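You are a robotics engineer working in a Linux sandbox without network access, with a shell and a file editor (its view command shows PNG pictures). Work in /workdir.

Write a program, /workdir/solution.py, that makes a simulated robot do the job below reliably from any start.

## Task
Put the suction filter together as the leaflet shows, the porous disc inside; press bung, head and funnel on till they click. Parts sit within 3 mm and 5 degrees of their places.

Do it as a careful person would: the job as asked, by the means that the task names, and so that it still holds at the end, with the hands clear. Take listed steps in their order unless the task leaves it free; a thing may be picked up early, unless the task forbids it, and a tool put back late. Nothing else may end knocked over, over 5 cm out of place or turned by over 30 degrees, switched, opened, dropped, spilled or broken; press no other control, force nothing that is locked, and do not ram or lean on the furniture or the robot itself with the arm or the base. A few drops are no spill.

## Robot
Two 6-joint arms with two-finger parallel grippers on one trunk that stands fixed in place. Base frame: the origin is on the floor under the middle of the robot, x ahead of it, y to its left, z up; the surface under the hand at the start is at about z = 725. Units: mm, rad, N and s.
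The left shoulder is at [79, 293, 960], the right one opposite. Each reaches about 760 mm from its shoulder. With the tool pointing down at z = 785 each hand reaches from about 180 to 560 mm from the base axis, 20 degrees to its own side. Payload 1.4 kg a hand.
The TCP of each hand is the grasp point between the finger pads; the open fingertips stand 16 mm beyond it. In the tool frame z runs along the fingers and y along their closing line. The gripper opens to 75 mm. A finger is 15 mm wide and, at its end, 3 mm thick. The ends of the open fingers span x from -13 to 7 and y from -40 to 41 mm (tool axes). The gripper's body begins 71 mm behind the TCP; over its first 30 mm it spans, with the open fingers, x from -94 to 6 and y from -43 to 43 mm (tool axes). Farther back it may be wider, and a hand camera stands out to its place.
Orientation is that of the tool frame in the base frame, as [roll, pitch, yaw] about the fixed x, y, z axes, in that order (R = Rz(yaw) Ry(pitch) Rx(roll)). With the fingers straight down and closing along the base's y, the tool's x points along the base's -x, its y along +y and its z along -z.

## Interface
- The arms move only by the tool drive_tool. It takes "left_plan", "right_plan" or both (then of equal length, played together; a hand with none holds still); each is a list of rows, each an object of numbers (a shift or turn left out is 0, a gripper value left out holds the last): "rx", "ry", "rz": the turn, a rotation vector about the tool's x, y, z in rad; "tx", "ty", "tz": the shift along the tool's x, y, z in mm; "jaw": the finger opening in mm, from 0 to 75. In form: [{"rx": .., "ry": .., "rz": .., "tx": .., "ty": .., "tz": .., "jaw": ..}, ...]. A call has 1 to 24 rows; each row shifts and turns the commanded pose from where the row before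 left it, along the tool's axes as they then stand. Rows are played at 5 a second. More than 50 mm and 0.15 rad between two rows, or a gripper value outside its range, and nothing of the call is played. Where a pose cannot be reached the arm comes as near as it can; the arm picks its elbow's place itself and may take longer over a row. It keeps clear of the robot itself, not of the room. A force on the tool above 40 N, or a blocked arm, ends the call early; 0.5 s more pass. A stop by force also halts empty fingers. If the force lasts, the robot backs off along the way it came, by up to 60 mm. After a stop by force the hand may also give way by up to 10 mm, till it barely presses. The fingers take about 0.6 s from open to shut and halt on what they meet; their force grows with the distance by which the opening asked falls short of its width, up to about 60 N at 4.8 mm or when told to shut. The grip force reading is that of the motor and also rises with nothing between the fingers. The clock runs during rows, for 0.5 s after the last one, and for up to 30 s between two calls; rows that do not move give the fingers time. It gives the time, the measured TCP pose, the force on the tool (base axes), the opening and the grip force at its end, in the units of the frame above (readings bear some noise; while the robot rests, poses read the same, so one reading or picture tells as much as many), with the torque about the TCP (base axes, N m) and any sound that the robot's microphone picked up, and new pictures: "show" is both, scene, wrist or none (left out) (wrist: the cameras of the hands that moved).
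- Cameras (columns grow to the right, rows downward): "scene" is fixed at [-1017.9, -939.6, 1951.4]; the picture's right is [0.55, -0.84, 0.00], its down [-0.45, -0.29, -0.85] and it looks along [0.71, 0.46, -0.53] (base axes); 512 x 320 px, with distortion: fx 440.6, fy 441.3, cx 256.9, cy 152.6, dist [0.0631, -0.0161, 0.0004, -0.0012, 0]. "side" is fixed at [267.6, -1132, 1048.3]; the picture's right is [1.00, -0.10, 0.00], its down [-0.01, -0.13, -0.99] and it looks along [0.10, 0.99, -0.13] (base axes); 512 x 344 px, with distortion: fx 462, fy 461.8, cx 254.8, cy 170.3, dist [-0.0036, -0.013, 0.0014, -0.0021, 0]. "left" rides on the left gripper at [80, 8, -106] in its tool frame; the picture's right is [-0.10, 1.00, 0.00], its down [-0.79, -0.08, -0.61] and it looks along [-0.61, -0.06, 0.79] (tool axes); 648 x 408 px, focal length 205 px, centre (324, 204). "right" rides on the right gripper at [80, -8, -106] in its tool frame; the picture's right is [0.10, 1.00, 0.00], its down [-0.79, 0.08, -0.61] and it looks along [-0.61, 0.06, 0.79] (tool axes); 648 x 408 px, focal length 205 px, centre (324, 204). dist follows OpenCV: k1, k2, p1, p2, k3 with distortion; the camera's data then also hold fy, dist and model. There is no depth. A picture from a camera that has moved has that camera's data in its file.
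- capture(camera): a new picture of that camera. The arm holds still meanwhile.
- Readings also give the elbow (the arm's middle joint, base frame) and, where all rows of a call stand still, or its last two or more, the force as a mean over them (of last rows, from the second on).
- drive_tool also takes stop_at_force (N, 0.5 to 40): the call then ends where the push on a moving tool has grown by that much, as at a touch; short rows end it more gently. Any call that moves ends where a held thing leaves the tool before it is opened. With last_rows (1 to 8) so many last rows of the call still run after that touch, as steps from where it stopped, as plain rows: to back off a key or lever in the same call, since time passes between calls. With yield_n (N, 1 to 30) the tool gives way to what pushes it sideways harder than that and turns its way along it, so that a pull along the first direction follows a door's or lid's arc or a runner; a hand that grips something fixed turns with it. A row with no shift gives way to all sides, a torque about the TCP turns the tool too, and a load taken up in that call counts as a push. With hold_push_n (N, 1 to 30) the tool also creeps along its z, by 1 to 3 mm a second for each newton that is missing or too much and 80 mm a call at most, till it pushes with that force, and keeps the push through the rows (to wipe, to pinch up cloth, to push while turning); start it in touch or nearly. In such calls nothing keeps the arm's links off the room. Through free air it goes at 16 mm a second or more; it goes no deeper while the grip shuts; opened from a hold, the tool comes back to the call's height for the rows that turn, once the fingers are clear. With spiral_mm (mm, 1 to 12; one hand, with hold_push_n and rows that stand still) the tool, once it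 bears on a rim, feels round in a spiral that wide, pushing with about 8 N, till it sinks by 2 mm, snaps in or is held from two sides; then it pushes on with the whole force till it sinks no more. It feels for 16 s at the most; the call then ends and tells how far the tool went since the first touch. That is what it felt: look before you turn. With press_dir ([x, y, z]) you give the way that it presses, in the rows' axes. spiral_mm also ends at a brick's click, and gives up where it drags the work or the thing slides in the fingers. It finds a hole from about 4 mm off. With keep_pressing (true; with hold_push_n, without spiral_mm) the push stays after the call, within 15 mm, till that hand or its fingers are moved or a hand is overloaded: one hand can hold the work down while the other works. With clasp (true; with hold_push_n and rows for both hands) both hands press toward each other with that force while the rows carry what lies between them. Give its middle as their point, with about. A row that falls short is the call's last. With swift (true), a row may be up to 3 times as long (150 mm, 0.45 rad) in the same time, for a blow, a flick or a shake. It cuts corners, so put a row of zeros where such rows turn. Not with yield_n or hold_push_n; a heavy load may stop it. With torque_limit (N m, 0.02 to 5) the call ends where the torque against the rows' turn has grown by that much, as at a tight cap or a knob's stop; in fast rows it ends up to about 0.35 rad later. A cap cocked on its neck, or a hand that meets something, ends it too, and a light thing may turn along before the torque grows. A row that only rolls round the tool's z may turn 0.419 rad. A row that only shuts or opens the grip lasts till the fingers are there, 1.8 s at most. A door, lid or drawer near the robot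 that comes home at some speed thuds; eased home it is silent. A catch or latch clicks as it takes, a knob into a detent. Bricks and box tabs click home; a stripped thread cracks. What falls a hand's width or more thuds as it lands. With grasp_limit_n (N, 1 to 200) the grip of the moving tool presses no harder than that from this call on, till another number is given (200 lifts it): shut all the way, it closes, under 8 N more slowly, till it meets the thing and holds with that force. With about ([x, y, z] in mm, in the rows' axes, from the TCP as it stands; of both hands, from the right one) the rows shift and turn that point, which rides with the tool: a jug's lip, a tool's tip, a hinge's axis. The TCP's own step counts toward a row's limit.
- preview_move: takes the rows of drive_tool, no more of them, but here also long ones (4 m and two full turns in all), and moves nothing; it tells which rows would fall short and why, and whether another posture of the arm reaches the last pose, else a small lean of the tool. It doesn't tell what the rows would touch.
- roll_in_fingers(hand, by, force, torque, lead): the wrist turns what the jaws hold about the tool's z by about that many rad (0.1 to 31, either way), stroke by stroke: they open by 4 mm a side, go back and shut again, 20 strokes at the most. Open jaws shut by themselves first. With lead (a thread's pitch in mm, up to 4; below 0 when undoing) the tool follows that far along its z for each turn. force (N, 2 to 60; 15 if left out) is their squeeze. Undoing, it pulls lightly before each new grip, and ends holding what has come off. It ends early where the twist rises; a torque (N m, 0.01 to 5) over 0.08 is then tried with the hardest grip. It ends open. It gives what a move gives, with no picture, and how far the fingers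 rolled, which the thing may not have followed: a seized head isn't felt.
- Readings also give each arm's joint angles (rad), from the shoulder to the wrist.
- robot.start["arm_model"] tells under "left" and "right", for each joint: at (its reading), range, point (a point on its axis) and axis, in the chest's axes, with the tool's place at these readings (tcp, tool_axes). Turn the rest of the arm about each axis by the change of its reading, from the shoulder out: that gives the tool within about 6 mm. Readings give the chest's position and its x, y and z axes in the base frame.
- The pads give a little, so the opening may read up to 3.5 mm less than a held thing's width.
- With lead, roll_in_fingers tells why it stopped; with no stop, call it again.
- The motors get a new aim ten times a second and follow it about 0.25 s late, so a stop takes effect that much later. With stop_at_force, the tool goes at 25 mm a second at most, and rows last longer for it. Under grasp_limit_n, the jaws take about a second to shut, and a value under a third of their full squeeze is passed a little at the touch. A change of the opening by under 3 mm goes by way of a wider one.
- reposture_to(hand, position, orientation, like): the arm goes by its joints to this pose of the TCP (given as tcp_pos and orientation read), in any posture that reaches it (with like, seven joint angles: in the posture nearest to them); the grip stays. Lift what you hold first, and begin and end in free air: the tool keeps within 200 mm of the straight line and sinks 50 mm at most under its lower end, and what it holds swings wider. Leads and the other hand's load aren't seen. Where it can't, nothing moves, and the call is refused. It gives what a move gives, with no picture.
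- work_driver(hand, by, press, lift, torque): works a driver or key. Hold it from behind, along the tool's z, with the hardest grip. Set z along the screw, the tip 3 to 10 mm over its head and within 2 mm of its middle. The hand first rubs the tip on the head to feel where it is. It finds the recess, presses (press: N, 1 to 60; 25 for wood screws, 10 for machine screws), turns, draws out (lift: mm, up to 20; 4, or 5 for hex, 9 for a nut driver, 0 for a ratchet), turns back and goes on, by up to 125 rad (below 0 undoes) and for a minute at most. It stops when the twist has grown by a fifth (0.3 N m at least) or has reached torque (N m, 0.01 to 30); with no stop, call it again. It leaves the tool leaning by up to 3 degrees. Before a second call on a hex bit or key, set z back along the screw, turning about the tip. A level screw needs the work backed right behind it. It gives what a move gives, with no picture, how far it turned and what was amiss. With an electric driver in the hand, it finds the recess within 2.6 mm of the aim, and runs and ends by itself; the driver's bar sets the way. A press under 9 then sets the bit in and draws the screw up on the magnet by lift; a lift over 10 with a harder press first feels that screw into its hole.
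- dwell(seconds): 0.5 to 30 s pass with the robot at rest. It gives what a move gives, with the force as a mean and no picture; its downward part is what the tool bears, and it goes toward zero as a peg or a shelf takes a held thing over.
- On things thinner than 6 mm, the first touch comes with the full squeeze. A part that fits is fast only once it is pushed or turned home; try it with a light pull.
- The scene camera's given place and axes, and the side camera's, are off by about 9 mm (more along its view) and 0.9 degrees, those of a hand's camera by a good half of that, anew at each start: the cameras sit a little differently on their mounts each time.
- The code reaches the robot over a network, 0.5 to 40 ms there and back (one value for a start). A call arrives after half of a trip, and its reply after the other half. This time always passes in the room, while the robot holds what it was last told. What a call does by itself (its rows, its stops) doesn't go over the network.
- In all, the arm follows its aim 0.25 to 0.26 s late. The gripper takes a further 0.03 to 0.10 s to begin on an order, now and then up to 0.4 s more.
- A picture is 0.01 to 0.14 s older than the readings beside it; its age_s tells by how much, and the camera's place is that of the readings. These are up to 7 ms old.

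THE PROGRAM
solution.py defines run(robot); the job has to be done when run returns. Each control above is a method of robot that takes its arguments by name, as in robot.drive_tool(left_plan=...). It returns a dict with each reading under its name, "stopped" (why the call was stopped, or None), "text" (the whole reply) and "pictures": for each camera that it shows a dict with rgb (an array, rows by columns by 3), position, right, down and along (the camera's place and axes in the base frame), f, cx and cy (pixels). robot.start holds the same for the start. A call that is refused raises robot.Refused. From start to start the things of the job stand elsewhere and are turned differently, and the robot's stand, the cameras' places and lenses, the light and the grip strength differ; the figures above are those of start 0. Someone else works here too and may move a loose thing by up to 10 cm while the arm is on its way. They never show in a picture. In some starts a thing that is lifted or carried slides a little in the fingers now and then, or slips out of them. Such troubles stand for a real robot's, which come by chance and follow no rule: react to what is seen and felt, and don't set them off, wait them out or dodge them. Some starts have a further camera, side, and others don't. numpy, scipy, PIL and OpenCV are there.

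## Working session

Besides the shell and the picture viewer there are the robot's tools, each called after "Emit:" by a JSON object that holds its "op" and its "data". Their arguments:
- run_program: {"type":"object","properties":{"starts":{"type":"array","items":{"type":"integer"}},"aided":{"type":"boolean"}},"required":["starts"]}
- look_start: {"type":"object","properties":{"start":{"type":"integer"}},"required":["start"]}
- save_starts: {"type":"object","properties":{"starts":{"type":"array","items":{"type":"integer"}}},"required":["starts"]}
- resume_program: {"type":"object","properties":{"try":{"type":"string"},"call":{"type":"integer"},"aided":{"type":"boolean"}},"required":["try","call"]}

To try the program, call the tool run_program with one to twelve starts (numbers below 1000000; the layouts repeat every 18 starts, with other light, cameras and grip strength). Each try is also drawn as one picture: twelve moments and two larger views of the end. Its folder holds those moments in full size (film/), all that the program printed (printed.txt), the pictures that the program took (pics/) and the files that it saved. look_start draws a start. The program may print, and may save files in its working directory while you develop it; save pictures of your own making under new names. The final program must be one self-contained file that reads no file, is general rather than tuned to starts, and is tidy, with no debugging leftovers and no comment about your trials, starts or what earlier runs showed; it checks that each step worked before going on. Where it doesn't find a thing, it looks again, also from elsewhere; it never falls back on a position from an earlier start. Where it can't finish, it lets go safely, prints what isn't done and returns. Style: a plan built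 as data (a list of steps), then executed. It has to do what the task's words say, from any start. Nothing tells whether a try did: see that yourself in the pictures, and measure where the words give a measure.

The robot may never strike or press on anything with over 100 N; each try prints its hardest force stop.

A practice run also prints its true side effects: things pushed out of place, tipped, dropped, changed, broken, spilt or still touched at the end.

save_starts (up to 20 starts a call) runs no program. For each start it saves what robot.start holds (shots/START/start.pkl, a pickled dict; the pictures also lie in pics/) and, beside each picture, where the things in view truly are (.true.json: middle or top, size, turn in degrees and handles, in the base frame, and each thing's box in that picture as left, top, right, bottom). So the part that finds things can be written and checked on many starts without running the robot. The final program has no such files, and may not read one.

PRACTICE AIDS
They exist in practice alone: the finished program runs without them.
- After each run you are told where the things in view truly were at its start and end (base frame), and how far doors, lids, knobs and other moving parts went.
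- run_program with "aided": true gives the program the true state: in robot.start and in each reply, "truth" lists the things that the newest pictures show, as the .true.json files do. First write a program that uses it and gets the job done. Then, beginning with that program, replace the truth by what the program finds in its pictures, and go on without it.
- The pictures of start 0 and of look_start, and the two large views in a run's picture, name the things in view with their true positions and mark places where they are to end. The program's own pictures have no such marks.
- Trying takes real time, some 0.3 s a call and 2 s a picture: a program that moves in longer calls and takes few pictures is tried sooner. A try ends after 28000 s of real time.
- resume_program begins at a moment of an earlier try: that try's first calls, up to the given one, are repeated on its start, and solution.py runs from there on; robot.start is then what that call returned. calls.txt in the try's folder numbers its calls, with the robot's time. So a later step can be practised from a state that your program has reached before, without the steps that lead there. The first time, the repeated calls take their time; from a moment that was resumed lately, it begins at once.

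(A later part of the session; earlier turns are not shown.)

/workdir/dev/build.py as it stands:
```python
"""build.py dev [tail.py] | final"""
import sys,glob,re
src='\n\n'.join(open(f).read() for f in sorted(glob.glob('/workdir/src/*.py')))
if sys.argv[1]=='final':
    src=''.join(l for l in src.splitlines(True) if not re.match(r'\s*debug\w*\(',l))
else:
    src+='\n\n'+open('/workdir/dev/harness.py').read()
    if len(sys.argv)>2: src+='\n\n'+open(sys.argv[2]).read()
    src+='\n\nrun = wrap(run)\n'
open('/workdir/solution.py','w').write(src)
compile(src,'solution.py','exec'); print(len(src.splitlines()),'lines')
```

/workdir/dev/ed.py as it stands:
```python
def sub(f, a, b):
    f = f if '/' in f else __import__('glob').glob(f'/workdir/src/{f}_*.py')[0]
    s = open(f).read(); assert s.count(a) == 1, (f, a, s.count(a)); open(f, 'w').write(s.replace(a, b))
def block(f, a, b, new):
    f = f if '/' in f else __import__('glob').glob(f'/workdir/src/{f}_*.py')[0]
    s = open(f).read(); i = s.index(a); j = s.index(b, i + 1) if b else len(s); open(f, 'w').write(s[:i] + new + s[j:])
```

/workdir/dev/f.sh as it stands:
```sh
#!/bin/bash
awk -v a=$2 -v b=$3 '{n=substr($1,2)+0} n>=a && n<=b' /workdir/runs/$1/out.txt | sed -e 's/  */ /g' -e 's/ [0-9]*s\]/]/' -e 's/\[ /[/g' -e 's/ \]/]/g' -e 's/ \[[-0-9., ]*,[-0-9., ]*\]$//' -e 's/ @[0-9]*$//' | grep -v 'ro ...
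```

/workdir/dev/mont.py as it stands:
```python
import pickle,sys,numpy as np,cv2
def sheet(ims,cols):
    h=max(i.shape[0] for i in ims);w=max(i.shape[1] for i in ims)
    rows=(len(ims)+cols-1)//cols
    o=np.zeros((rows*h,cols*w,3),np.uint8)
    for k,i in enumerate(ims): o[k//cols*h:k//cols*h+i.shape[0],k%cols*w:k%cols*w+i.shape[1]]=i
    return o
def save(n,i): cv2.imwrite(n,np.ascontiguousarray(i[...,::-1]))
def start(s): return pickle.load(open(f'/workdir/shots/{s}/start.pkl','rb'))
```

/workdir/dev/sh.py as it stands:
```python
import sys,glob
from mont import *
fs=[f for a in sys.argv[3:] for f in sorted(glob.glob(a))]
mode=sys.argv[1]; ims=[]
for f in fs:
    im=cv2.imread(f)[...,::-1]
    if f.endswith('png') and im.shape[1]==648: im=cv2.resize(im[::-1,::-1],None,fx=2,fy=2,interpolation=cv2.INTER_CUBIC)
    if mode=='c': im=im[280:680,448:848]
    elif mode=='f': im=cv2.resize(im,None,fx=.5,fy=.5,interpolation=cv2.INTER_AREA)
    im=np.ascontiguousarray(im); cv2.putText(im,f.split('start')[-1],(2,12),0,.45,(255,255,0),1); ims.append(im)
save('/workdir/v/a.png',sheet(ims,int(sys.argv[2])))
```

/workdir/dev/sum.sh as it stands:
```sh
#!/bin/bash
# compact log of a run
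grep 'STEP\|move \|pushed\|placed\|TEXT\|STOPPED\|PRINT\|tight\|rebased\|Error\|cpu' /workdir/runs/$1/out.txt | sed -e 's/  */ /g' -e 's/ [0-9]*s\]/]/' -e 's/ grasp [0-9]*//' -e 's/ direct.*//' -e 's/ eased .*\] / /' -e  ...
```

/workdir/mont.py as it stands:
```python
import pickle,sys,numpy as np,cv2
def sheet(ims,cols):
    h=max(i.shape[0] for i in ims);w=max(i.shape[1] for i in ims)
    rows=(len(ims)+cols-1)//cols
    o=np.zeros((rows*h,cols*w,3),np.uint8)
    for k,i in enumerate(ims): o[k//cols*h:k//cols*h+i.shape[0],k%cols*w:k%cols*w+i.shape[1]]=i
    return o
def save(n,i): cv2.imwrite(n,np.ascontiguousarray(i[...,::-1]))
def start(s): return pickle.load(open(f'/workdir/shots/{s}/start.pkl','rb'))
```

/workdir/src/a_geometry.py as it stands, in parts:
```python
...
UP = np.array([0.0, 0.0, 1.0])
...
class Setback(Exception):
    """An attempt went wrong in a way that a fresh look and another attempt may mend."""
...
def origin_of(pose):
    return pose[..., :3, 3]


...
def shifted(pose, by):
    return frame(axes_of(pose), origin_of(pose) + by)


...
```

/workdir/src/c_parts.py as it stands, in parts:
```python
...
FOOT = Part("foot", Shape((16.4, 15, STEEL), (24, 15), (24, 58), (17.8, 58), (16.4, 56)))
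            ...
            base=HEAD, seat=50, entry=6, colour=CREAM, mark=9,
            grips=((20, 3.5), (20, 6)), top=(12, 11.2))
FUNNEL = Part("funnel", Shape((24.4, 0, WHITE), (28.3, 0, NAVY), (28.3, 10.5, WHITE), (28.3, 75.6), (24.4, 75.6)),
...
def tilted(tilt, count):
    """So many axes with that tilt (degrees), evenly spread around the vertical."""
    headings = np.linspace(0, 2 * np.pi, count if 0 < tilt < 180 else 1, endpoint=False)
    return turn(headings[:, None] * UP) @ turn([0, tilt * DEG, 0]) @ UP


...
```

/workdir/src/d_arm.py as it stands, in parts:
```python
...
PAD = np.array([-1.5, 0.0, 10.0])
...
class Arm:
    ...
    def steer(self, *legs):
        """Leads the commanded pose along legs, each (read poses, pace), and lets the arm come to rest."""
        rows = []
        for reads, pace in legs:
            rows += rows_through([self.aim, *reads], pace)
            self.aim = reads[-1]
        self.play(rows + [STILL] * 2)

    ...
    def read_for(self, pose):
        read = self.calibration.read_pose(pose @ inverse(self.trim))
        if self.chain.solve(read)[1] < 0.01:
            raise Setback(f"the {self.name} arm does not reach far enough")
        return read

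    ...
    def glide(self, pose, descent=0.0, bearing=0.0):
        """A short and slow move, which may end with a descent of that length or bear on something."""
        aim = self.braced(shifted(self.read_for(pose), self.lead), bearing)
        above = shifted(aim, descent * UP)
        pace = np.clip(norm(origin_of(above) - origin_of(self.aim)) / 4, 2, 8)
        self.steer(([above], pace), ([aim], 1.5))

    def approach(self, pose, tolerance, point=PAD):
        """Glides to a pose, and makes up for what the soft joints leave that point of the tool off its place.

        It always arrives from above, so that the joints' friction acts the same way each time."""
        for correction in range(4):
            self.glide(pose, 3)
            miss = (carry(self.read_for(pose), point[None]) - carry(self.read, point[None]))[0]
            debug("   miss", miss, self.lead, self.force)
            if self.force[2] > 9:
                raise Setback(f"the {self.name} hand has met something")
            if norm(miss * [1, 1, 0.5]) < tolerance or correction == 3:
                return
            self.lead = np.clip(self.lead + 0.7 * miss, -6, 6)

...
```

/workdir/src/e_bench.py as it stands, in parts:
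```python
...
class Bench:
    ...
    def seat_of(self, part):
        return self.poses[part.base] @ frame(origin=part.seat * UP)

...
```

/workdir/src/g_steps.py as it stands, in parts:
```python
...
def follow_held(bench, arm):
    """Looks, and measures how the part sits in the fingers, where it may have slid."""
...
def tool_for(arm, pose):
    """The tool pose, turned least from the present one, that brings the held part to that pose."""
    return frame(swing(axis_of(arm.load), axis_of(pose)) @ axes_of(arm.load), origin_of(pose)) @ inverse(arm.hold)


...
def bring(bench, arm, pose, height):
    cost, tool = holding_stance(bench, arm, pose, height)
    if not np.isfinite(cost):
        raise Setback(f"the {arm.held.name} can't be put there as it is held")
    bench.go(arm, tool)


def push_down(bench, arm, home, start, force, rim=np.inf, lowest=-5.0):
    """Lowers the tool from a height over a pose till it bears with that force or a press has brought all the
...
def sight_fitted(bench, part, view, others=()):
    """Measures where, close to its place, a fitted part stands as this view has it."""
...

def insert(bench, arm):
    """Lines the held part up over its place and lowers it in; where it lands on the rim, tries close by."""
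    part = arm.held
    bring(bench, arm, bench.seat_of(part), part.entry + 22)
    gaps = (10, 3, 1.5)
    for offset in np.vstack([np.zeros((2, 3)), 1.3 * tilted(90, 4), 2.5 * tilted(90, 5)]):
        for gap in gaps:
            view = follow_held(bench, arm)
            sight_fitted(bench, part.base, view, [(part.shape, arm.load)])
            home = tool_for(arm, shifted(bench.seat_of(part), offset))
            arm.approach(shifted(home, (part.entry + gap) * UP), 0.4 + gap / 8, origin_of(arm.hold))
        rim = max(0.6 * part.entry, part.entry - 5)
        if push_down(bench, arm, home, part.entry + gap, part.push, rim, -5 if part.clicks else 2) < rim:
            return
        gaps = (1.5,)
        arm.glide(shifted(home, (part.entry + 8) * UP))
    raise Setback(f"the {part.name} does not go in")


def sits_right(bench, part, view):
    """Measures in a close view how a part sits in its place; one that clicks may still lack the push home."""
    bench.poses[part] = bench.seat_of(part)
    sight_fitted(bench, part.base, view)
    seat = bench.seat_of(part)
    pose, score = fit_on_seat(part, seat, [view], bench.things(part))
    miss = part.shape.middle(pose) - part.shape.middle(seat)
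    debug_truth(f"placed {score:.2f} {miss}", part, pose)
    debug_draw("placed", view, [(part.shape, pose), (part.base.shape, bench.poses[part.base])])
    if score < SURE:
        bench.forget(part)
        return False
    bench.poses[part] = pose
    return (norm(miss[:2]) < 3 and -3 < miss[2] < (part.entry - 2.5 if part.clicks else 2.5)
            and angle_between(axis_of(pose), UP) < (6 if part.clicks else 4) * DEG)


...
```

```bash
cd /workdir && dev/sum.sh 024_start14 120 | head -40; dev/f.sh 024_start17 20 75 | head -90
```

```text
[0] STEP find the foot 1
[22] STEP put the bung into the foot 1
[22] move bung 1 lean 25.0 costs 3.5 3.3 6.8
[59] pushed 13.5 0
[71] pushed 12.7 0
[83] pushed 12.3 0
[95] pushed 12.0 0
[106] pushed 11.8 0
[116] pushed 12.2 0
[129] pushed 12.6 0
[140] pushed 12.7 0
[152] pushed 12.8 0
[174] pushed 3.4 0
[177] placed 0.94 [-0.79 0.03 1.62] bung [25.17 0.06 66.12] tilt 0.0 [-0.01 -0.02] true [25. 0. 66.] tilt 0 @177
[177] STEP press the bung on till it clicks 1
[194] snap
[195] pushed -0.7 1
[196] STEP put the head into the bung 1
[196] move head 1 lean 30.0 costs 2.7 3.2 5.9
[214] rebased [4.4 2.22 8.69] [ 2.26 1.16 -0.69]
[240] snap
[241] pushed -0.3 2
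[244] placed 0.84 [ 1.12 0.49 -0.86] head [26.6 1.26 79.19] tilt 0.4 [-0.41 -0.15] true [26. 1. 79.] tilt 0 @244
[244] STEP lay the disc into the head 1
[244] move disc 1 lean 20.0 costs 3.3 3.1 6.4
[246] rebased [ 0.67 3.53 -9.52] [0.07 0.17 0.93]
[278] pushed 2.3 2
[281] placed 0.87 [-0.57 0.32 0.43] disc [ 25.79 -0.47 107.58] tilt 0.6 [ 0.22 -0.51] true [ 26. 0. 107.] tilt 1 @281
[281] STEP put the funnel on the head 1
[281] move funnel 1 lean 15.0 costs 1.2 2.0 3.1
[302] STOPPED stopped in row 13 (right hand): the held thing left the tool; the commanded pose is now the measured one
[302] thud
[302] PRINT Could not put the funnel on the head this time: the right arm was stopped (stopped in row 13 (right hand): t
[302] STEP put the funnel on the head 2
[306] rebased [-11.1 3.55 2.41] [ 1.16 -1.15 0.29]
[309] move funnel 1 lean 15.0 costs 1.2 2.0 3.1
[344] snap, pop
[345] snap
[346] pushed 0.2 3
[349] placed 0.77 [ 0.12 -0.53 -0.32] funnel [ 25.87 -0.22 139.11] tilt 0.3 [ 0.09 -0.27] true [ 26. 0. 139.] tilt 0 @34
[22] left True [0.01 -0.05 -0.01 0.21 -0.02 0.05]
[22] left True [-0.02 -0.01 0.02 -0.01 -0.09 0.02]
[22] left True [0.01 0.04 -0.02 -0.17 0.11 -0.06]
[22] right True [-0.04 -0.06 -0. 0.19 -0.03 -0.02]
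[22] right True [0.03 -0. -0.01 -0.03 0.11 0.04]
[22] right True [0. 0.04 0.02 -0.12 -0.06 -0.]
[22] STEP put the bung into the foot 1
[22] detected bung 0.89
[22] found bung [-150.84 106.02 21.39] tilt 89.6 [-56.38 10.2] true [-151. 106. 21.] tilt 90
[22] detected lid 0.93
[22] found lid [-3.9 -259.82 19.56] tilt 16.9 [0.11 -16.67] true [-4. -260. 20.] tilt 16
[22] detected head 0.81
[22] found head [-124.26 -64.72 28.63] tilt 0.4 [-0.36 0.21] true [-125. -64. 28.] tilt 0
[22] detected funnel 0.85
[22] found funnel [70.18 191.02 45.94] tilt 0.1 [-0.02 -0.07] true [70. 191. 45.] tilt 0
[22] detected disc 0.85
[22] found disc [137.03 -7.44 6.53] tilt 1.0 [0.95 0.14] true [137. -7. 6.] tilt 0
[22] move bung 0 lean -120.0 grasp 70 costs 2.4 inf 22.1 direct [inf inf]
[27] refit 0.89 bung [-151.55 105.12 21.46] tilt 89.6 [-56.31 10.55] true [-151. 106. 21.] tilt 90
[31] miss [-0.87 -0.92 -1.45] [0. 0. 0.] [-0.46 -0.17 1.34]
[32] refit 0.92 bung [-151.69 105.13 21.64] tilt 89.9 [-56.37 10.25] true [-151. 106. 21.] tilt 90
[33] miss [-0.64 -0.96 -1.46] [0. 0. 0.] [-1.04 0.54 1.5]
[34] refit 0.89 bung [-151.88 105.05 21.97] tilt 90.0 [-56.4 10.12] true [-151. 106. 21.] tilt 90
[35] miss [-0.23 -1.64 -1.47] [0. 0. 0.] [-1.21 1.07 1.29]
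[36] miss [-0.44 -0.24 -0.26] [-0.16 -1.15 -1.03] [-0.56 0.75 1.57]
[37] gripped 43.0 44 47.1 [-0.15 0.76 0.31]
[39] held bung [-149.27 103.03 38.03] tilt 90.7 [-56.33 10.46] true [-148. 104. 37.] tilt 91
[43] held bung [-16.12 282.54 44.7] tilt 90.5 [28.13 49.91] true [-16. 283. 46.] tilt 91
[44] miss [1.21 2.05 0.1] [0. 0. 0.] [-0.13 -0.36 0.88]
[45] miss [-0.2 0.25 -0.] [0.85 1.43 0.07] [-0.36 -0.22 1.01]
[46] push 5.5 [-0.29 -0.08 5.45] [-0.55 0.19 1.13]
[47] push 4.0 [-0.27 -0.27 3.65] [0.04 -0.05 1.14]
[48] push 2.5 [0.05 -0.08 2.25] [-0.72 0.24 1.15]
[49] push 1.0 [-0.34 -0.27 0.86] [-1.05 0.43 1.37]
[50] push -0.5 [-0.62 0.04 -0.74] [-0.45 0.14 1.48]
[51] push -2.0 [0.01 0.93 -0.93] [-2.11 -1.41 5.25]
[52] push -4.0 [-0.06 0.64 -2.02] [-2.24 -1.72 9.17]
[53] pushed -1.0 eased [0.44 1.53 -0.84] [-1.02 -3.53 2.96] 0
[56] STEP put the bung into the foot 2
[56] detected bung 0.88
[56] found bung [-15.73 286.96 20.15] tilt 89.5 [28.39 49.77] true [-15. 287. 21.] tilt 90
[56] move bung 0 lean 50.0 grasp 16 costs 3.1 8.7 11.8 direct [11.81 inf]
[61] refit 0.90 bung [-14.76 286.74 19.95] tilt 90.2 [28.82 49.52] true [-15. 287. 21.] tilt 90
[65] miss [0.97 0.4 -1.42] [0. 0. 0.] [-0.08 -0.49 1.09]
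[66] refit 0.93 bung [-14.57 287.05 20.25] tilt 90.0 [28.77 49.55] true [-15. 287. 21.] tilt 90
[67] miss [1.72 0.24 -1.07] [0. 0. 0.] [-1.56 -0.57 1.36]
[68] refit 0.92 bung [-14.46 287.22 20.84] tilt 90.1 [28.77 49.55] true [-15. 287. 21.] tilt 90
[69] miss [2.45 0.53 -1.78] [0. 0. 0.] [-1.68 -0.72 1.2]
[70] miss [-0. -0.17 0.74] [1.72 0.37 -1.25] [-1.45 -1.09 1.25]
[71] gripped 42.7 44 47.1 [-1.99 -0.78 1.42]
[73] held bung [-12.69 286.88 36.1] tilt 89.9 [28.54 49.68] true [-13. 286. 36.] tilt 90
```

```bash
cd /workdir && dev/f.sh 024_start14 40 110 | grep -v miss | head -90
```

```text
[41] held bung [21.96 -1.38 96.11] tilt 0.7 [0.66 0.23] true [22. -2. 96.] tilt 1
[41] base foot [25.65 0.33 37.] tilt 0.0 [0. 0.] true [27. 0. 37.] tilt 0
[44] held bung [25.64 1.24 92.16] tilt 0.1 [-0.02 -0.15] true [25. 0. 92.] tilt 0
[44] base foot [25.41 0.91 37.] tilt 0.0 [0. 0.] true [27. 0. 37.] tilt 0
[49] held bung [22.98 0.48 82.02] tilt 0.8 [0.6 0.51] true [23. 0. 82.] tilt 1
[49] base foot [25.61 0.59 37.] tilt 0.0 [0. 0.] true [27. 0. 37.] tilt 0
[54] push 16.0 [2.56 1.45 18.62] [-1.53 -0.6 0.82]
[55] push 14.5 [1.84 0.75 16.95] [-0.56 -0.19 1.36]
[56] push 13.0 [1.43 0.24 15.3] [-0.32 -0.01 1.14]
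[57] push 11.5 [0.63 -0.18 13.21] [-2.13 -1.44 3.45]
[58] push 10.0 [0.51 -0.74 12.71] [-2.19 -0.74 6.19]
[59] pushed 13.5 eased [0.41 -0.44 13.51] [0.09 -0.3 4.34] 0
[61] held bung [27.74 1.89 85.67] tilt 0.3 [-0.03 -0.28] true [28. 2. 85.] tilt 0
[61] base foot [25.71 0.42 37.] tilt 0.0 [0. 0.] true [27. 0. 37.] tilt 0
[66] push 16.0 [0.82 1.24 17.31] [-1.02 -0.78 0.85]
[67] push 14.5 [0.61 0.93 15.83] [0.1 0.22 1.23]
[68] push 13.0 [0.91 1.1 13.41] [-0.36 0.04 1.99]
[69] push 11.5 [0.31 0.9 12.73] [-0.33 -0.67 5.92]
[70] push 9.5 [-0.2 0.2 11.86] [-2.22 -1.94 7.28]
[71] pushed 12.7 eased [0.28 -0.77 11.94] [-0.19 -0.63 6.55] 0
[73] held bung [28.7 1.54 84.21] tilt 0.2 [0.02 -0.17] true [29. 2. 84.] tilt 0
[73] base foot [25.74 0.2 37.] tilt 0.0 [0. 0.] true [27. 0. 37.] tilt 0
[78] push 16.0 [-0.26 -0.51 16.77] [-0.17 0.07 0.71]
[79] push 14.5 [-0.76 -0.43 14.95] [-0.24 0.08 1.23]
[80] push 13.0 [-0.46 -0.35 13.37] [-0.52 -0.05 1.14]
[81] push 11.5 [-0.67 -0.66 12.06] [-0.89 -0.52 4.26]
[82] push 10.0 [-1.55 -0.19 11.57] [-1.87 -0.8 6.25]
[83] pushed 12.3 eased [-0.77 -0.86 11.9] [-1.02 -0.71 6.74] 0
[85] held bung [29.01 1.22 85.3] tilt 0.3 [-0.1 -0.24] true [29. 1. 85.] tilt 0
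[85] base foot [25.72 0.15 37.] tilt 0.0 [0. 0.] true [27. 0. 37.] tilt 0
[89] push 16.0 [-0.44 -0.27 16.93] [0.82 0.27 0.63]
[90] push 14.5 [-0.21 0.7 16.59] [0.18 -0.5 1.06]
[91] push 13.0 [-0.42 0.3 15.38] [-0.29 -0.4 0.68]
[92] push 11.5 [-0.62 0.38 13.77] [-0.03 -0.24 1.04]
[93] push 10.0 [-0.73 -0.62 11.89] [-1.23 -1.01 1.76]
[94] push 8.5 [-0.73 -0.43 11.18] [-4.44 -2.73 6.21]
[95] pushed 12.0 eased [-0.53 -0.32 11.78] [-3.64 -2.29 2.65] 0
[97] held bung [27.54 2.36 86.7] tilt 0.2 [-0.22 -0.12] true [28. 2. 86.] tilt 0
[97] base foot [25.63 0.79 37.] tilt 0.0 [0. 0.] true [27. 0. 37.] tilt 0
[100] push 16.0 [-0.27 0.38 17.06] [-1.94 -1.11 0.73]
[101] push 14.5 [-0.27 0.56 15.52] [-0.26 -0.34 0.88]
[102] push 13.0 [0.34 0.76 14.81] [-0.11 0.01 1.18]
[103] push 11.5 [0.22 0.05 12.63] [-0.64 -0.48 0.87]
[104] push 10.0 [0.52 -0.24 12.1] [-0.34 -0.56 2.29]
[105] push 8.5 [0.9 -0.73 11.23] [-2.55 -1.98 4.4]
[106] pushed 11.8 eased [0.43 0.34 11.62] [-2.15 -1.74 1.14] 0
[108] held bung [25.82 1.77 85.07] tilt 0.3 [-0.01 0.25] true [26. 1. 85.] tilt 0
[108] base foot [25.7 0.78 37.] tilt 0.0 [0. 0.] true [27. 0. 37.] tilt 0
[110] push 16.0 [0.57 0.56 15.76] [-0.87 -0.2 0.87]
```

```bash
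cd /workdir && for r in runs/022* runs/024*; do echo -n "$(basename $r): "; grep 'STEP\|pushed' $r/out.txt | awk '/STEP/{printf "| %s%s ", substr($4,1,2), $6} /pushed/{printf "%s ", $4}' | sed 's/| fifoot //; s/| tahands//'; echo; done
```

```text
022_start10: | pubung | pubung 4.1 | prbung 0.1 | puhead 1.3 | ladisc 3.1 | pufunnel 0.5 | pulid -0.5  
022_start11: | pubung 1.9 | pubung 14.4 14.9 13.8 13.8 3.0 | prbung -0.1 | puhead 0.6 | ladisc 1.9 | pufunnel | ladisc | ladisc | ladisc | pufunnel 1.7 | pufunnel 1.0 | pulid -0.1  
022_start3: | pubung | pubung 13.5 11.8 12.8 13.3 11.9 2.5 | prbung -0.7 | puhead 0.8 | ladisc 5.8 3.0 | prhead | ladisc | pufunnel 1.2 | pulid -1.3  
022_start7: | pubung 1.7 | pubung 3.2 | prbung 1.4 | puhead 0.7 | ladisc 4.0 3.2 | pufunnel 0.9 | pulid -2.0  
024_start0: | pubung 13.1 12.3 13.1 5.5 | prbung -0.0 | puhead 0.1 | ladisc 3.6 2.5 | pufunnel -0.2 | pulid 1.4  
024_start1: | pubung 5.1 | prbung -0.1 | puhead -0.5 | ladisc 3.2 | pufunnel -0.1 | pulid 1.7  
024_start12: | pubung 2.3 | prbung 1.9 | puhead 0.4 | ladisc | ladisc | ladisc 2.2 | pufunnel 0.6 | prfunnel 2.6 | pulid 0.6  
024_start14: | pubung 13.5 12.7 12.3 12.0 11.8 12.2 12.6 12.7 12.8 3.4 | prbung -0.7 | puhead -0.3 | ladisc 2.3 | pufunnel | pufunnel 0.2 | pulid | pulid 1.5  
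024_start15: | pubung 4.5 | prbung -0.1 | puhead -0.9 | prhead -0.4 | ladisc 1.9 | pufunnel -0.8 | pulid 1.2  
024_start17: | pubung -1.0 | pubung 13.9 13.1 14.5 12.6 12.3 13.8 14.5 13.0 0.6 | prbung 0.8 | puhead 0.2 | ladisc 3.3 | pufunnel -0.4 | pulid | pulid | pulid 1.3  
024_start20: | pubung 4.5 | prbung 0.3 | puhead 0.4 | ladisc 4.3 3.9 3.5 | pufunnel 0.4 | pulid 0.6 | prfunnel 0.2  
024_start4: | pubung 4.0 | prbung 0.3 | puhead 0.5 | ladisc 4.5 2.8 | pufunnel -0.4 | pulid 0.8  
024_start8: | pubung 6.4 | prbung 1.9 | puhead -0.2 | ladisc 5.4 4.0 3.8 3.8 4.0 4.2 3.4 | pufunnel 0.8 | pulid 2.0  
024_start9: | pubung 4.3 | prbung 0.1 | puhead -0.1 | ladisc 1.7 | pufunnel | pufunnel -0.5 | pulid | pulid 0.7  
```

```bash
cd /workdir && cat > /tmp/e.py <<'EOF'
from ed import *
sub('c', "grips=((20, 3.5), (20, 6))", "grips=((20, 4), (20, 6))")
sub('d', '''    def approach(self, pose, tolerance, point=PAD):''', '''    def circle(self, pose, radius):
        """Goes once round a pose in a level circle, and ends in the middle."""
        middle = shifted(self.read_for(pose), self.lead)
        ring = shifted(middle, radius * tilted(90, 8))
        self.steer(([middle, *ring, ring[0], middle], radius / 2.2))

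    def approach(self, pose, tolerance, point=PAD):''')
block('g', 'def insert(', 'def sits_right(', '''def lower_in(bench, arm, home, start):
    """Lowers the held part into its place, and tells whether it went in; where it catches on the foot,
    which stands fast, it circles there, bearing lightly."""
    part = arm.held
    rim = max(part.entry - 5, 4.5)
    circles = [3.5, 2.5, 1.5] if part.base is FOOT else []
    while (reached := push_down(bench, arm, home, start, part.push, rim, -5 if part.clicks else 2)) > rim and circles:
        start = reached - 3.5
        arm.circle(shifted(home, start * UP), circles.pop())
    return reached <= rim


def insert(bench, arm):
    """Lines the held part up over its place and lowers it in; where it lands on the rim, tries close by."""
    part = arm.held
    bring(bench, arm, bench.seat_of(part), part.entry + 22)
    gaps = (10, 3, 1.5)
    for offset in np.vstack([np.zeros((2, 3)), 1.3 * tilted(90, 4), 2.5 * tilted(90, 5)]):
        for gap in gaps:
            view = follow_held(bench, arm)
            sight_fitted(bench, part.base, view, [(part.shape, arm.load)])
            home = tool_for(arm, shifted(bench.seat_of(part), offset))
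            arm.approach(shifted(home, (part.entry + gap) * UP), 0.4 + gap / 8, origin_of(arm.hold))
        if lower_in(bench, arm, home, part.entry + gap):
            return
        gaps = (1.5,)
        arm.glide(shifted(home, (part.entry + 8) * UP))
    raise Setback(f"the {part.name} does not go in")


''')
EOF
PYTHONPATH=dev python /tmp/e.py && python dev/build.py dev && timeout 500 python dev/mock.py '[0,1]' 2>&1 | tail -5
```

```text
1799 lines
The suction filter is put together.
  on ['foot', 'bung', 'head', 'disc', 'funnel', 'lid'] 4 hits 0 calls 222 t 312 cpu 35
== 1
The suction filter is put together.
  on ['foot', 'bung', 'head', 'disc', 'funnel', 'lid'] 4 hits 0 calls 220 t 303 cpu 34
```

Emit:
{"op": "run_program", "data": {"starts": [50,53,57,47,54,44]}}

```text
start 50: the program ran to its end; ended at 429 s after 264 calls; force stops 0; side effects: none; picture: runs/027_start50/film.png
truly, at the start (base frame, mm): porous disc middle [321.0, 113.0, 739.0], turned 100.0 degrees; funnel lid middle [375.0, -312.0, 747.0], turned 14.0 degrees; rubber bung middle [395.0, 132.0, 747.0], turned 132.0 degrees; filter head middle [469.0, 83.0, 761.0], turned 174.0 degrees; filter funnel middle [318.0, -136.0, 770.0], turned -85.0 degrees; suction foot middle [457.0, -110.0, 762.0], turned -90.0 degrees; filter set board middle [430.0, -110.0, 743.0], turned -90.0 degrees; suction filter leaflet middle [694.0, -133.0, 858.0], turned -84.0 degrees
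truly, at the end (base frame, mm): porous disc middle [456.0, -109.0, 832.0], turned 71.0 degrees; funnel lid middle [456.0, -110.0, 907.0], turned 35.0 degrees; rubber bung middle [455.0, -110.0, 790.0], turned 111.0 degrees; filter head middle [456.0, -110.0, 804.0], turned 164.0 degrees; filter funnel middle [456.0, -110.0, 864.0], turned -114.0 degrees; folded teal t-shirt middle [424.0, -669.0, 754.0], turned -89.0 degrees; folded teal t-shirt middle [441.0, -664.0, 734.0], turned -91.0 degrees; filter set board middle [430.0, -110.0, 743.0], turned -90.0 degrees; suction foot middle [457.0, -110.0, 762.0], turned -90.0 degrees
The suction filter is put together.

start 53: the program ran to its end; ended at 535 s after 307 calls; force stops 0; side effects: none; picture: runs/027_start53/film.png
truly, at the start (base frame, mm): porous disc middle [517.0, -17.0, 731.0], turned -144.0 degrees; funnel lid middle [376.0, -270.0, 745.0], turned 95.0 degrees; rubber bung middle [229.0, 96.0, 746.0], turned -100.0 degrees; filter head middle [255.0, -74.0, 753.0], turned -134.0 degrees; filter funnel middle [450.0, 181.0, 770.0], turned 78.0 degrees; suction foot middle [407.0, -10.0, 762.0], turned -90.0 degrees; filter set board middle [380.0, -10.0, 743.0], turned -90.0 degrees; suction filter leaflet middle [651.0, 27.0, 858.0], turned -91.0 degrees
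truly, at the end (base frame, mm): porous disc middle [406.0, -11.0, 832.0], turned -124.0 degrees; funnel lid middle [407.0, -12.0, 907.0], turned 174.0 degrees; rubber bung middle [406.0, -11.0, 790.0], turned -11.0 degrees; filter head middle [407.0, -11.0, 804.0], turned 177.0 degrees; filter funnel middle [407.0, -11.0, 864.0], turned 57.0 degrees; folded teal t-shirt middle [374.0, -569.0, 754.0], turned -89.0 degrees; folded teal t-shirt middle [391.0, -564.0, 734.0], turned -91.0 degrees
The suction filter is put together.

start 57: the program ran to its end; ended at 503 s after 303 calls; force stops 0; side effects: none; picture: runs/027_start57/film.png
truly, at the start (base frame, mm): porous disc middle [233.0, 133.0, 731.0], turned 70.0 degrees; funnel lid middle [315.0, -282.0, 747.0], turned 150.0 degrees; rubber bung middle [400.0, 55.0, 747.0], turned 158.0 degrees; filter head middle [455.0, -230.0, 761.0], turned -164.0 degrees; filter funnel middle [226.0, -75.0, 762.0], turned 8.0 degrees; suction foot middle [407.0, -60.0, 762.0], turned -90.0 degrees; filter set board middle [380.0, -60.0, 743.0], turned -90.0 degrees; suction filter leaflet middle [658.0, -128.0, 858.0], turned -87.0 degrees
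truly, at the end (base frame, mm): porous disc middle [405.0, -59.0, 832.0], turned -24.0 degrees; funnel lid middle [405.0, -59.0, 907.0], turned 140.0 degrees; rubber bung middle [405.0, -60.0, 790.0], turned 139.0 degrees; filter head middle [405.0, -60.0, 804.0], turned -74.0 degrees; filter funnel middle [405.0, -59.0, 864.0], turned 167.0 degrees; folded teal t-shirt middle [374.0, -619.0, 754.0], turned -89.0 degrees; folded teal t-shirt middle [391.0, -614.0, 734.0], turned -91.0 degrees; suction foot middle [407.0, -60.0, 762.0], turned -90.0 degrees; filter set board middle [380.0, -60.0, 743.0], turned -90.0 degrees
Could not lay the disc into the head this time: the left arm was stopped (stopped in row 13 (left hand): the held thing left the tool; the commanded pose is now the measured one).
Could not lay the disc into the head this time: the left hand has met something.
The suction filter is put together.

start 47: the program ran to its end; ended at 475 s after 280 calls; force stops 0; side effects: none; picture: runs/027_start47/film.png
truly, at the start (base frame, mm): porous disc middle [510.0, 181.0, 735.0], turned 88.0 degrees; funnel lid middle [420.0, -181.0, 747.0], turned 93.0 degrees; rubber bung middle [241.0, 83.0, 744.0], turned -87.0 degrees; filter head middle [283.0, -19.0, 761.0], turned 51.0 degrees; filter funnel middle [327.0, 225.0, 770.0], turned 117.0 degrees; suction foot middle [407.0, 40.0, 762.0], turned -90.0 degrees; filter set board middle [380.0, 40.0, 743.0], turned -90.0 degrees; suction filter leaflet middle [689.0, 62.0, 858.0], turned -88.0 degrees
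truly, at the end (base frame, mm): porous disc middle [406.0, 39.0, 832.0], turned 47.0 degrees; funnel lid middle [406.0, 39.0, 908.0], turned 122.0 degrees; rubber bung middle [406.0, 40.0, 790.0], turned 83.0 degrees; filter head middle [406.0, 40.0, 804.0], turned 70.0 degrees; filter funnel middle [406.0, 39.0, 864.0], turned 127.0 degrees; folded teal t-shirt middle [374.0, -519.0, 754.0], turned -89.0 degrees; folded teal t-shirt middle [391.0, -514.0, 734.0], turned -91.0 degrees; suction foot middle [407.0, 40.0, 762.0], turned -90.0 degrees
The suction filter is put together.

start 54: the program ran to its end; ended at 679 s after 416 calls; force stops 0; side effects: none; picture: runs/027_start54/film.png
truly, at the start (base frame, mm): porous disc middle [286.0, -27.0, 731.0], turned 170.0 degrees; funnel lid middle [364.0, -186.0, 747.0], turned 78.0 degrees; rubber bung middle [484.0, 229.0, 747.0], turned -126.0 degrees; filter head middle [535.0, -143.0, 761.0], turned 152.0 degrees; filter funnel middle [299.0, 176.0, 768.0], turned 101.0 degrees; suction foot middle [457.0, 40.0, 762.0], turned -90.0 degrees; filter set board middle [430.0, 40.0, 743.0], turned -90.0 degrees; suction filter leaflet middle [729.0, -31.0, 858.0], turned -93.0 degrees
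truly, at the end (base frame, mm): funnel lid middle [456.0, 41.0, 908.0], turned 84.0 degrees; rubber bung middle [455.0, 40.0, 790.0], turned -146.0 degrees; filter head middle [456.0, 40.0, 804.0], turned 119.0 degrees; filter funnel middle [456.0, 41.0, 864.0], turned 152.0 degrees; folded teal t-shirt middle [424.0, -519.0, 754.0], turned -89.0 degrees; folded teal t-shirt middle [441.0, -514.0, 734.0], turned -91.0 degrees
truly, parts that move: brown sample box left lid wing turns from 90 (shut) to 0 (open) degrees: 0 at the start, 0 to 0 on the way, 0 at the end
Could not put the head into the bung this time: the right arm was stopped (stopped in row 9 (right hand): the held thing left the tool; the commanded pose is now the measured one).
Could not put the head into the bung this time: the right arm was stopped (stopped in row 8 (right hand): the held thing left the tool; the commanded pose is now the measured one).
Could not put the lid on the funnel this time: the right arm was stopped (stopped in row 10 (right hand): the held thing left the tool; the commanded pose is now the measured one).
Could not put the lid on the funnel this time: the right arm was stopped (stopped in row 8 (right hand): the held thing left the tool; the commanded pose is now the measured one).
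The suction filter is put together.

start 44: the program ran to its end; ended at 530 s after 305 calls; force stops 0; side effects: none; picture: runs/027_start44/film.png
truly, at the start (base frame, mm): porous disc middle [311.0, -17.0, 738.0], turned 105.0 degrees; funnel lid middle [441.0, -204.0, 747.0], turned -141.0 degrees; rubber bung middle [299.0, 127.0, 743.0], turned 156.0 degrees; filter head middle [284.0, -199.0, 753.0], turned -158.0 degrees; filter funnel middle [450.0, 329.0, 762.0], turned -64.0 degrees; suction foot middle [457.0, 40.0, 762.0], turned -90.0 degrees; filter set board middle [430.0, 40.0, 743.0], turned -90.0 degrees; folded teal t-shirt middle [424.0, -519.0, 754.0], turned -89.0 degrees; folded teal t-shirt middle [441.0, -514.0, 734.0], turned -91.0 degrees; suction filter leaflet middle [721.0, 106.0, 858.0], turned -100.0 degrees
truly, at the end (base frame, mm): porous disc middle [455.0, 40.0, 832.0], turned -140.0 degrees; funnel lid middle [455.0, 40.0, 907.0], turned -111.0 degrees; rubber bung middle [455.0, 40.0, 790.0], turned -162.0 degrees; filter head middle [455.0, 40.0, 804.0], turned -72.0 degrees; filter funnel middle [456.0, 40.0, 864.0], turned -95.0 degrees; folded teal t-shirt middle [424.0, -519.0, 754.0], turned -89.0 degrees; folded teal t-shirt middle [441.0, -514.0, 734.0], turned -91.0 degrees
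The head is no longer where it was.
Could not put the head into the bung this time: something has been moved.
The suction filter is put together.
```

```bash
cd /workdir && cat > dev/p.sh <<'EOF'
#!/bin/bash
for r in /workdir/runs/$1*; do echo -n "$(basename $r): "; grep 'STEP\|pushed\|TEXT heard' $r/out.txt | awk '/STEP/{printf "| %s%s ", substr($4,1,2), $6} /pushed/{printf "%s ", $4} /TEXT heard/{for(i=5;i<=NF;i++) printf "%s", toupper(substr($i,1,1)); printf " "}' | sed 's/| fifoot //; s/| tahands//'; echo; done
EOF
chmod +x dev/p.sh; dev/p.sh 027; dev/sum.sh 027_start57 150 | sed -n '/lay the disc/,/put the funnel/p'
```

```text
027_start44: | pubung 5.9 | prbung S 1.4 | puhead T | puhead 0.7 | puhead S -0.3 | ladisc 5.0 4.5 | pufunnel S 0.0 | pulid 0.4  
027_start47: | pubung 0.5 | pubung 2.3 | prbung S -0.0 | puhead S P -0.6 S | ladisc 3.0 | pufunnel S 0.0 | pulid 1.6  
027_start50: | pubung 3.0 | prbung S -0.1 | puhead S 0.0 | ladisc 2.3 | pufunnel S -0.2 P | prfunnel S 3.1 | pulid 1.7  
027_start53: | pubung -0.6 | pubung 14.6 14.3 14.1 13.7 12.6 2.3 | prbung S 1.5 | puhead S -0.6 | ladisc P S 4.2 | pufunnel S 0.6 | pulid 0.2  
027_start54: | pubung 5.0 | prbung S 0.0 | puhead | puhead | puhead 0.5 | puhead S -0.2 | ladisc 1.5 | pufunnel SP S -0.1 | pulid | pulid | pulid 0.4  
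027_start57: | pubung 5.1 | prbung S 0.2 | puhead S 0.0 | ladisc T | ladisc | ladisc 3.0 | pufunnel S -1.1 | pulid 1.0  
[128] STEP lay the disc into the head 1
[128] move disc 0 lean -20.0 costs 3.5 9.2 12.7
[147] STOPPED stopped in row 13 (left hand): the held thing left the tool; the commanded pose is now the measured one
[147] thud
[147] PRINT Could not lay the disc into the head this time: the left arm was stopped (stopped in row 13 (left hand): the held thing left the tool; the
[147] STEP lay the disc into the head 2
[153] move disc 0 lean 20.0 costs 6.8 5.9 12.6
[166] PRINT Could not lay the disc into the head this time: the left hand has met something.
[166] STEP lay the disc into the head 3
[166] move disc 1 lean 35.0 costs 7.3 4.7 12.0
[213] pushed 3.0 2
[216] placed 0.94 [-0.26 0.06 0.33] disc [ 25.17 0.84 107.55] tilt 0.2 [-0.13 -0.19] 
[216] STEP put the funnel on the head 1
```

View /workdir/runs/027_start54/film.png

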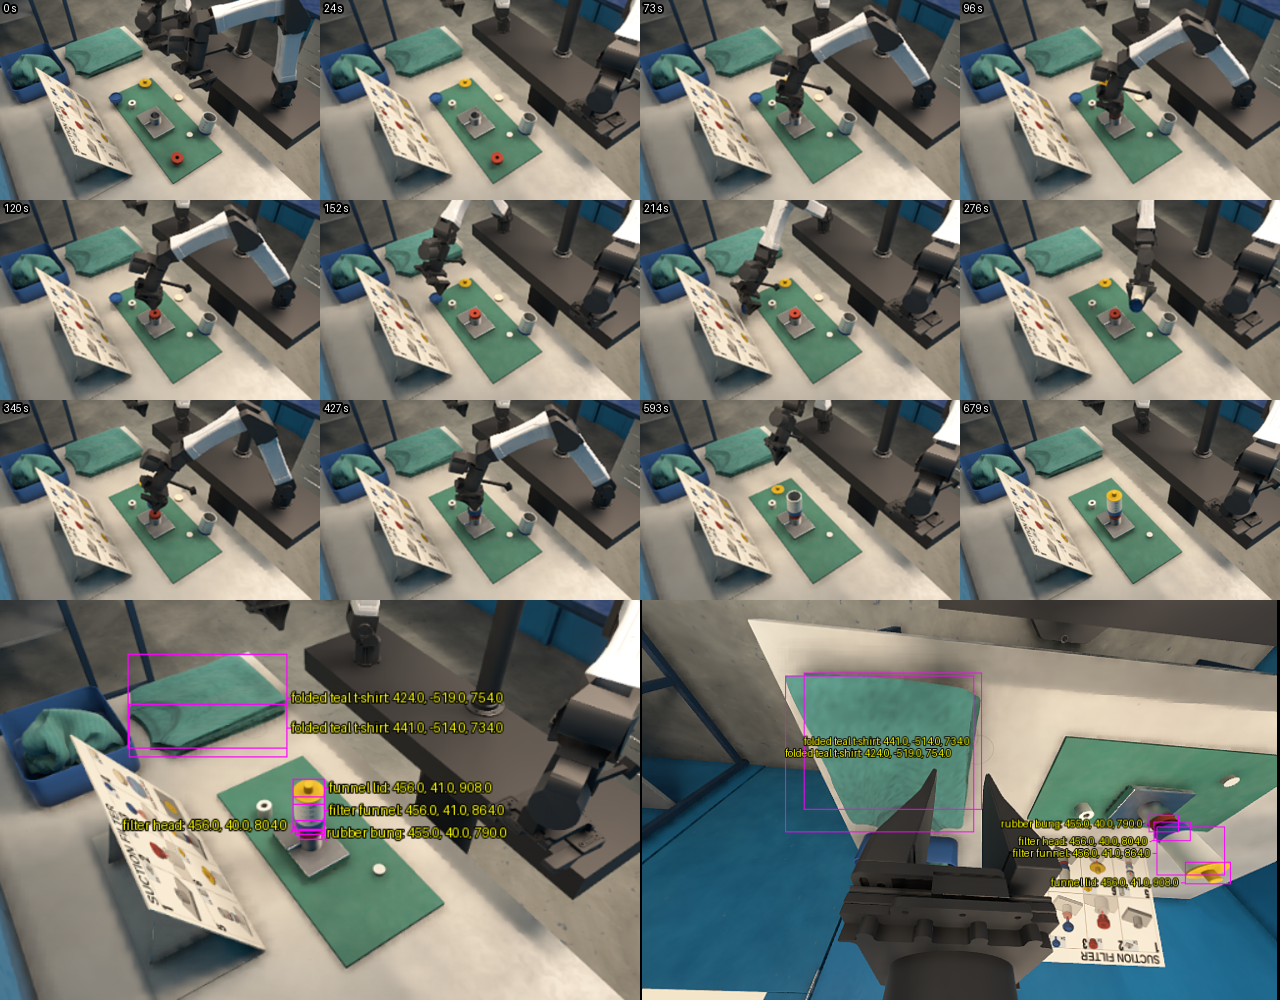

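```bash
cd /workdir && dev/sum.sh 027_start54 130 | sed -n '/put the head/,/lay the disc/p;/put the lid/,$p'; grep -n 'gripped' runs/027_start54/out.txt; dev/f.sh 027_start57 147 175
```

```text
[88] STEP put the head into the bung 1
[88] move head 1 lean 30.0 costs 2.2 4.1 6.3
[106] STOPPED stopped in row 9 (right hand): the held thing left the tool; the commanded pose is now the measured one
[106] PRINT Could not put the head into the bung this time: the right arm was stopped (stopped in row 9 (right hand): the held thi
[106] STEP put the head into the bung 2
[114] move head 1 lean 105.0 costs 2.9 inf 17.0
[133] STOPPED stopped in row 8 (right hand): the held thing left the tool; the commanded pose is now the measured one
[133] PRINT Could not put the head into the bung this time: the right arm was stopped (stopped in row 8 (right hand): the held thi
[133] STEP put the head into the bung 3
[146] move head 1 lean 105.0 costs 2.8 inf 16.8
[175] pushed 0.5 1
[178] STEP put the head into the bung 4
[183] move head 0 lean 30.0 costs 3.5 3.5 6.9
[185] rebased [-5.18 -4.61 7.31] [-0.5 0.47 0.92]
[223] snap
[224] pushed -0.2 2
[227] placed 0.82 [ 0.69 -0.21 0.04] head [26.61 -0.11 79.95] tilt 0.8 [0.37 0.66] 
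[227] STEP lay the disc into the head 1
[310] STEP put the lid on the funnel 1
[310] move lid 1 lean 35.0 costs 2.3 5.7 7.9
[330] STOPPED stopped in row 10 (right hand): the held thing left the tool; the commanded pose is now the measured one
[330] PRINT Could not put the lid on the funnel this time: the right arm was stopped (stopped in row 10 (right hand): the held thi
[330] STEP put the lid on the funnel 2
[338] move lid 1 lean 35.0 costs 2.1 5.7 7.7
[360] STOPPED stopped in row 8 (right hand): the held thing left the tool; the commanded pose is now the measured one
[360] PRINT Could not put the lid on the funnel this time: the right arm was stopped (stopped in row 8 (right hand): the held thin
[360] STEP put the lid on the funnel 3
[367] rebased [ 5.96 -6.52 6.21] [-2.48 -0.55 -0.71]
[375] move lid 1 lean 35.0 costs 1.8 5.7 7.5
[410] pushed 0.4 3
[413] placed 1.13 [-0.06 0.57 0.21] lid [ 25.9 1.39 182.48] tilt 0.5 [0.28 0.46] 
[413] STEP take the hands away 1
[416] PRINT The suction filter is put together.
[416] cpu 57.608326245
99:[38 67s] gripped 42.3 44 48.0 [-0.27  0.17  2.36]
188:[102 168s] gripped 54.3 56.0 45.6 [-0.18  0.13  2.89]
242:[129 216s] gripped 54.0 56.0 46.1 [1.02 0.3  1.15]
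313:[160 268s] gripped 54.0 56.0 47.7 [-2.77 -0.92  0.85]
400:[196 330s] gripped 54.0 56.0 45.0 [-1.09  0.41  0.4 ]
459:[241 404s] gripped 38.6 40 23.1 [-0.54  0.5   1.1 ]
519:[281 469s] gripped 54.9 56 46.3 [-0.97  0.4   0.5 ]
582:[326 543s] gripped 16.8 17.4 22.0 [-0.44 -0.26  1.4 ]
629:[356 588s] gripped 16.8 17.4 22.4 [-0.39 -0.19  0.96]
679:[389 636s] gripped 16.8 17.4 23.2 [-0.87 -0.26  1.05]
[147] STOPPED stopped in row 13 (left hand): the held thing left the tool; the commanded pose is now the measured one
[147] TEXT heard: thud
[147] PRINT Could not lay the disc into the head this time: the left arm was stopped (stopped in row 13 (left hand): the held thin
[147] STEP lay the disc into the head 2
[153] detected disc 0.79
[153] found disc [-137.4 194.12 8.62] tilt 14.2 [3.67 13.54] 
[153] move disc 0 lean 20.0 grasp 29 costs 6.8 5.9 12.6 direct [12.63 inf]
[156] refit 0.81 disc [-137.92 193.13 5.59] tilt 0.0 [0. 0.] 
[160] miss [4.67 1.78 -3.18] [0. 0. 0.] [-0.2 0.21 1.34]
[161] miss [1.37 0.36 -0.98] [3.27 1.24 -2.22] [-0.02 -0.09 1.02]
[162] refit 0.62 disc [-138.14 193.34 5.61] tilt 0.0 [-0. 0.] 
[163] miss [1.51 0.88 -0.82] [3.27 1.24 -2.22] [-0.19 -0.2 1.13]
[164] refit 0.60 disc [-138.32 193.48 5.6] tilt 0.0 [-0. -0.] 
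[165] miss [1.14 1.21 -1.62] [3.27 1.24 -2.22] [-0.43 -0.13 5.03]
[166] miss [0.37 0.4 -1.73] [4.07 2.09 -3.36] [-1.82 -0.42 11.27]
[166] PRINT Could not lay the disc into the head this time: the left hand has met something.
[166] STEP lay the disc into the head 3
[166] move disc 1 lean 35.0 grasp 13 costs 7.3 4.7 12.0 direct [12.74 12.05]
[173] refit 0.77 disc [-138.53 193.17 5.6] tilt 0.0 [0. -0.] 
```

```bash
cd /workdir && ls runs/027_start57/d1[5-8]*; python dev/sh.py f 2 runs/027_start57/d156* runs/027_start57/d162* runs/027_start57/d164* runs/027_start57/d173*
```

```text
runs/027_start57/d156_refit.jpg
runs/027_start57/d162_refit.jpg
runs/027_start57/d164_refit.jpg
runs/027_start57/d173_refit.jpg
runs/027_start57/d181_refit.jpg
runs/027_start57/d186_refit.jpg
```

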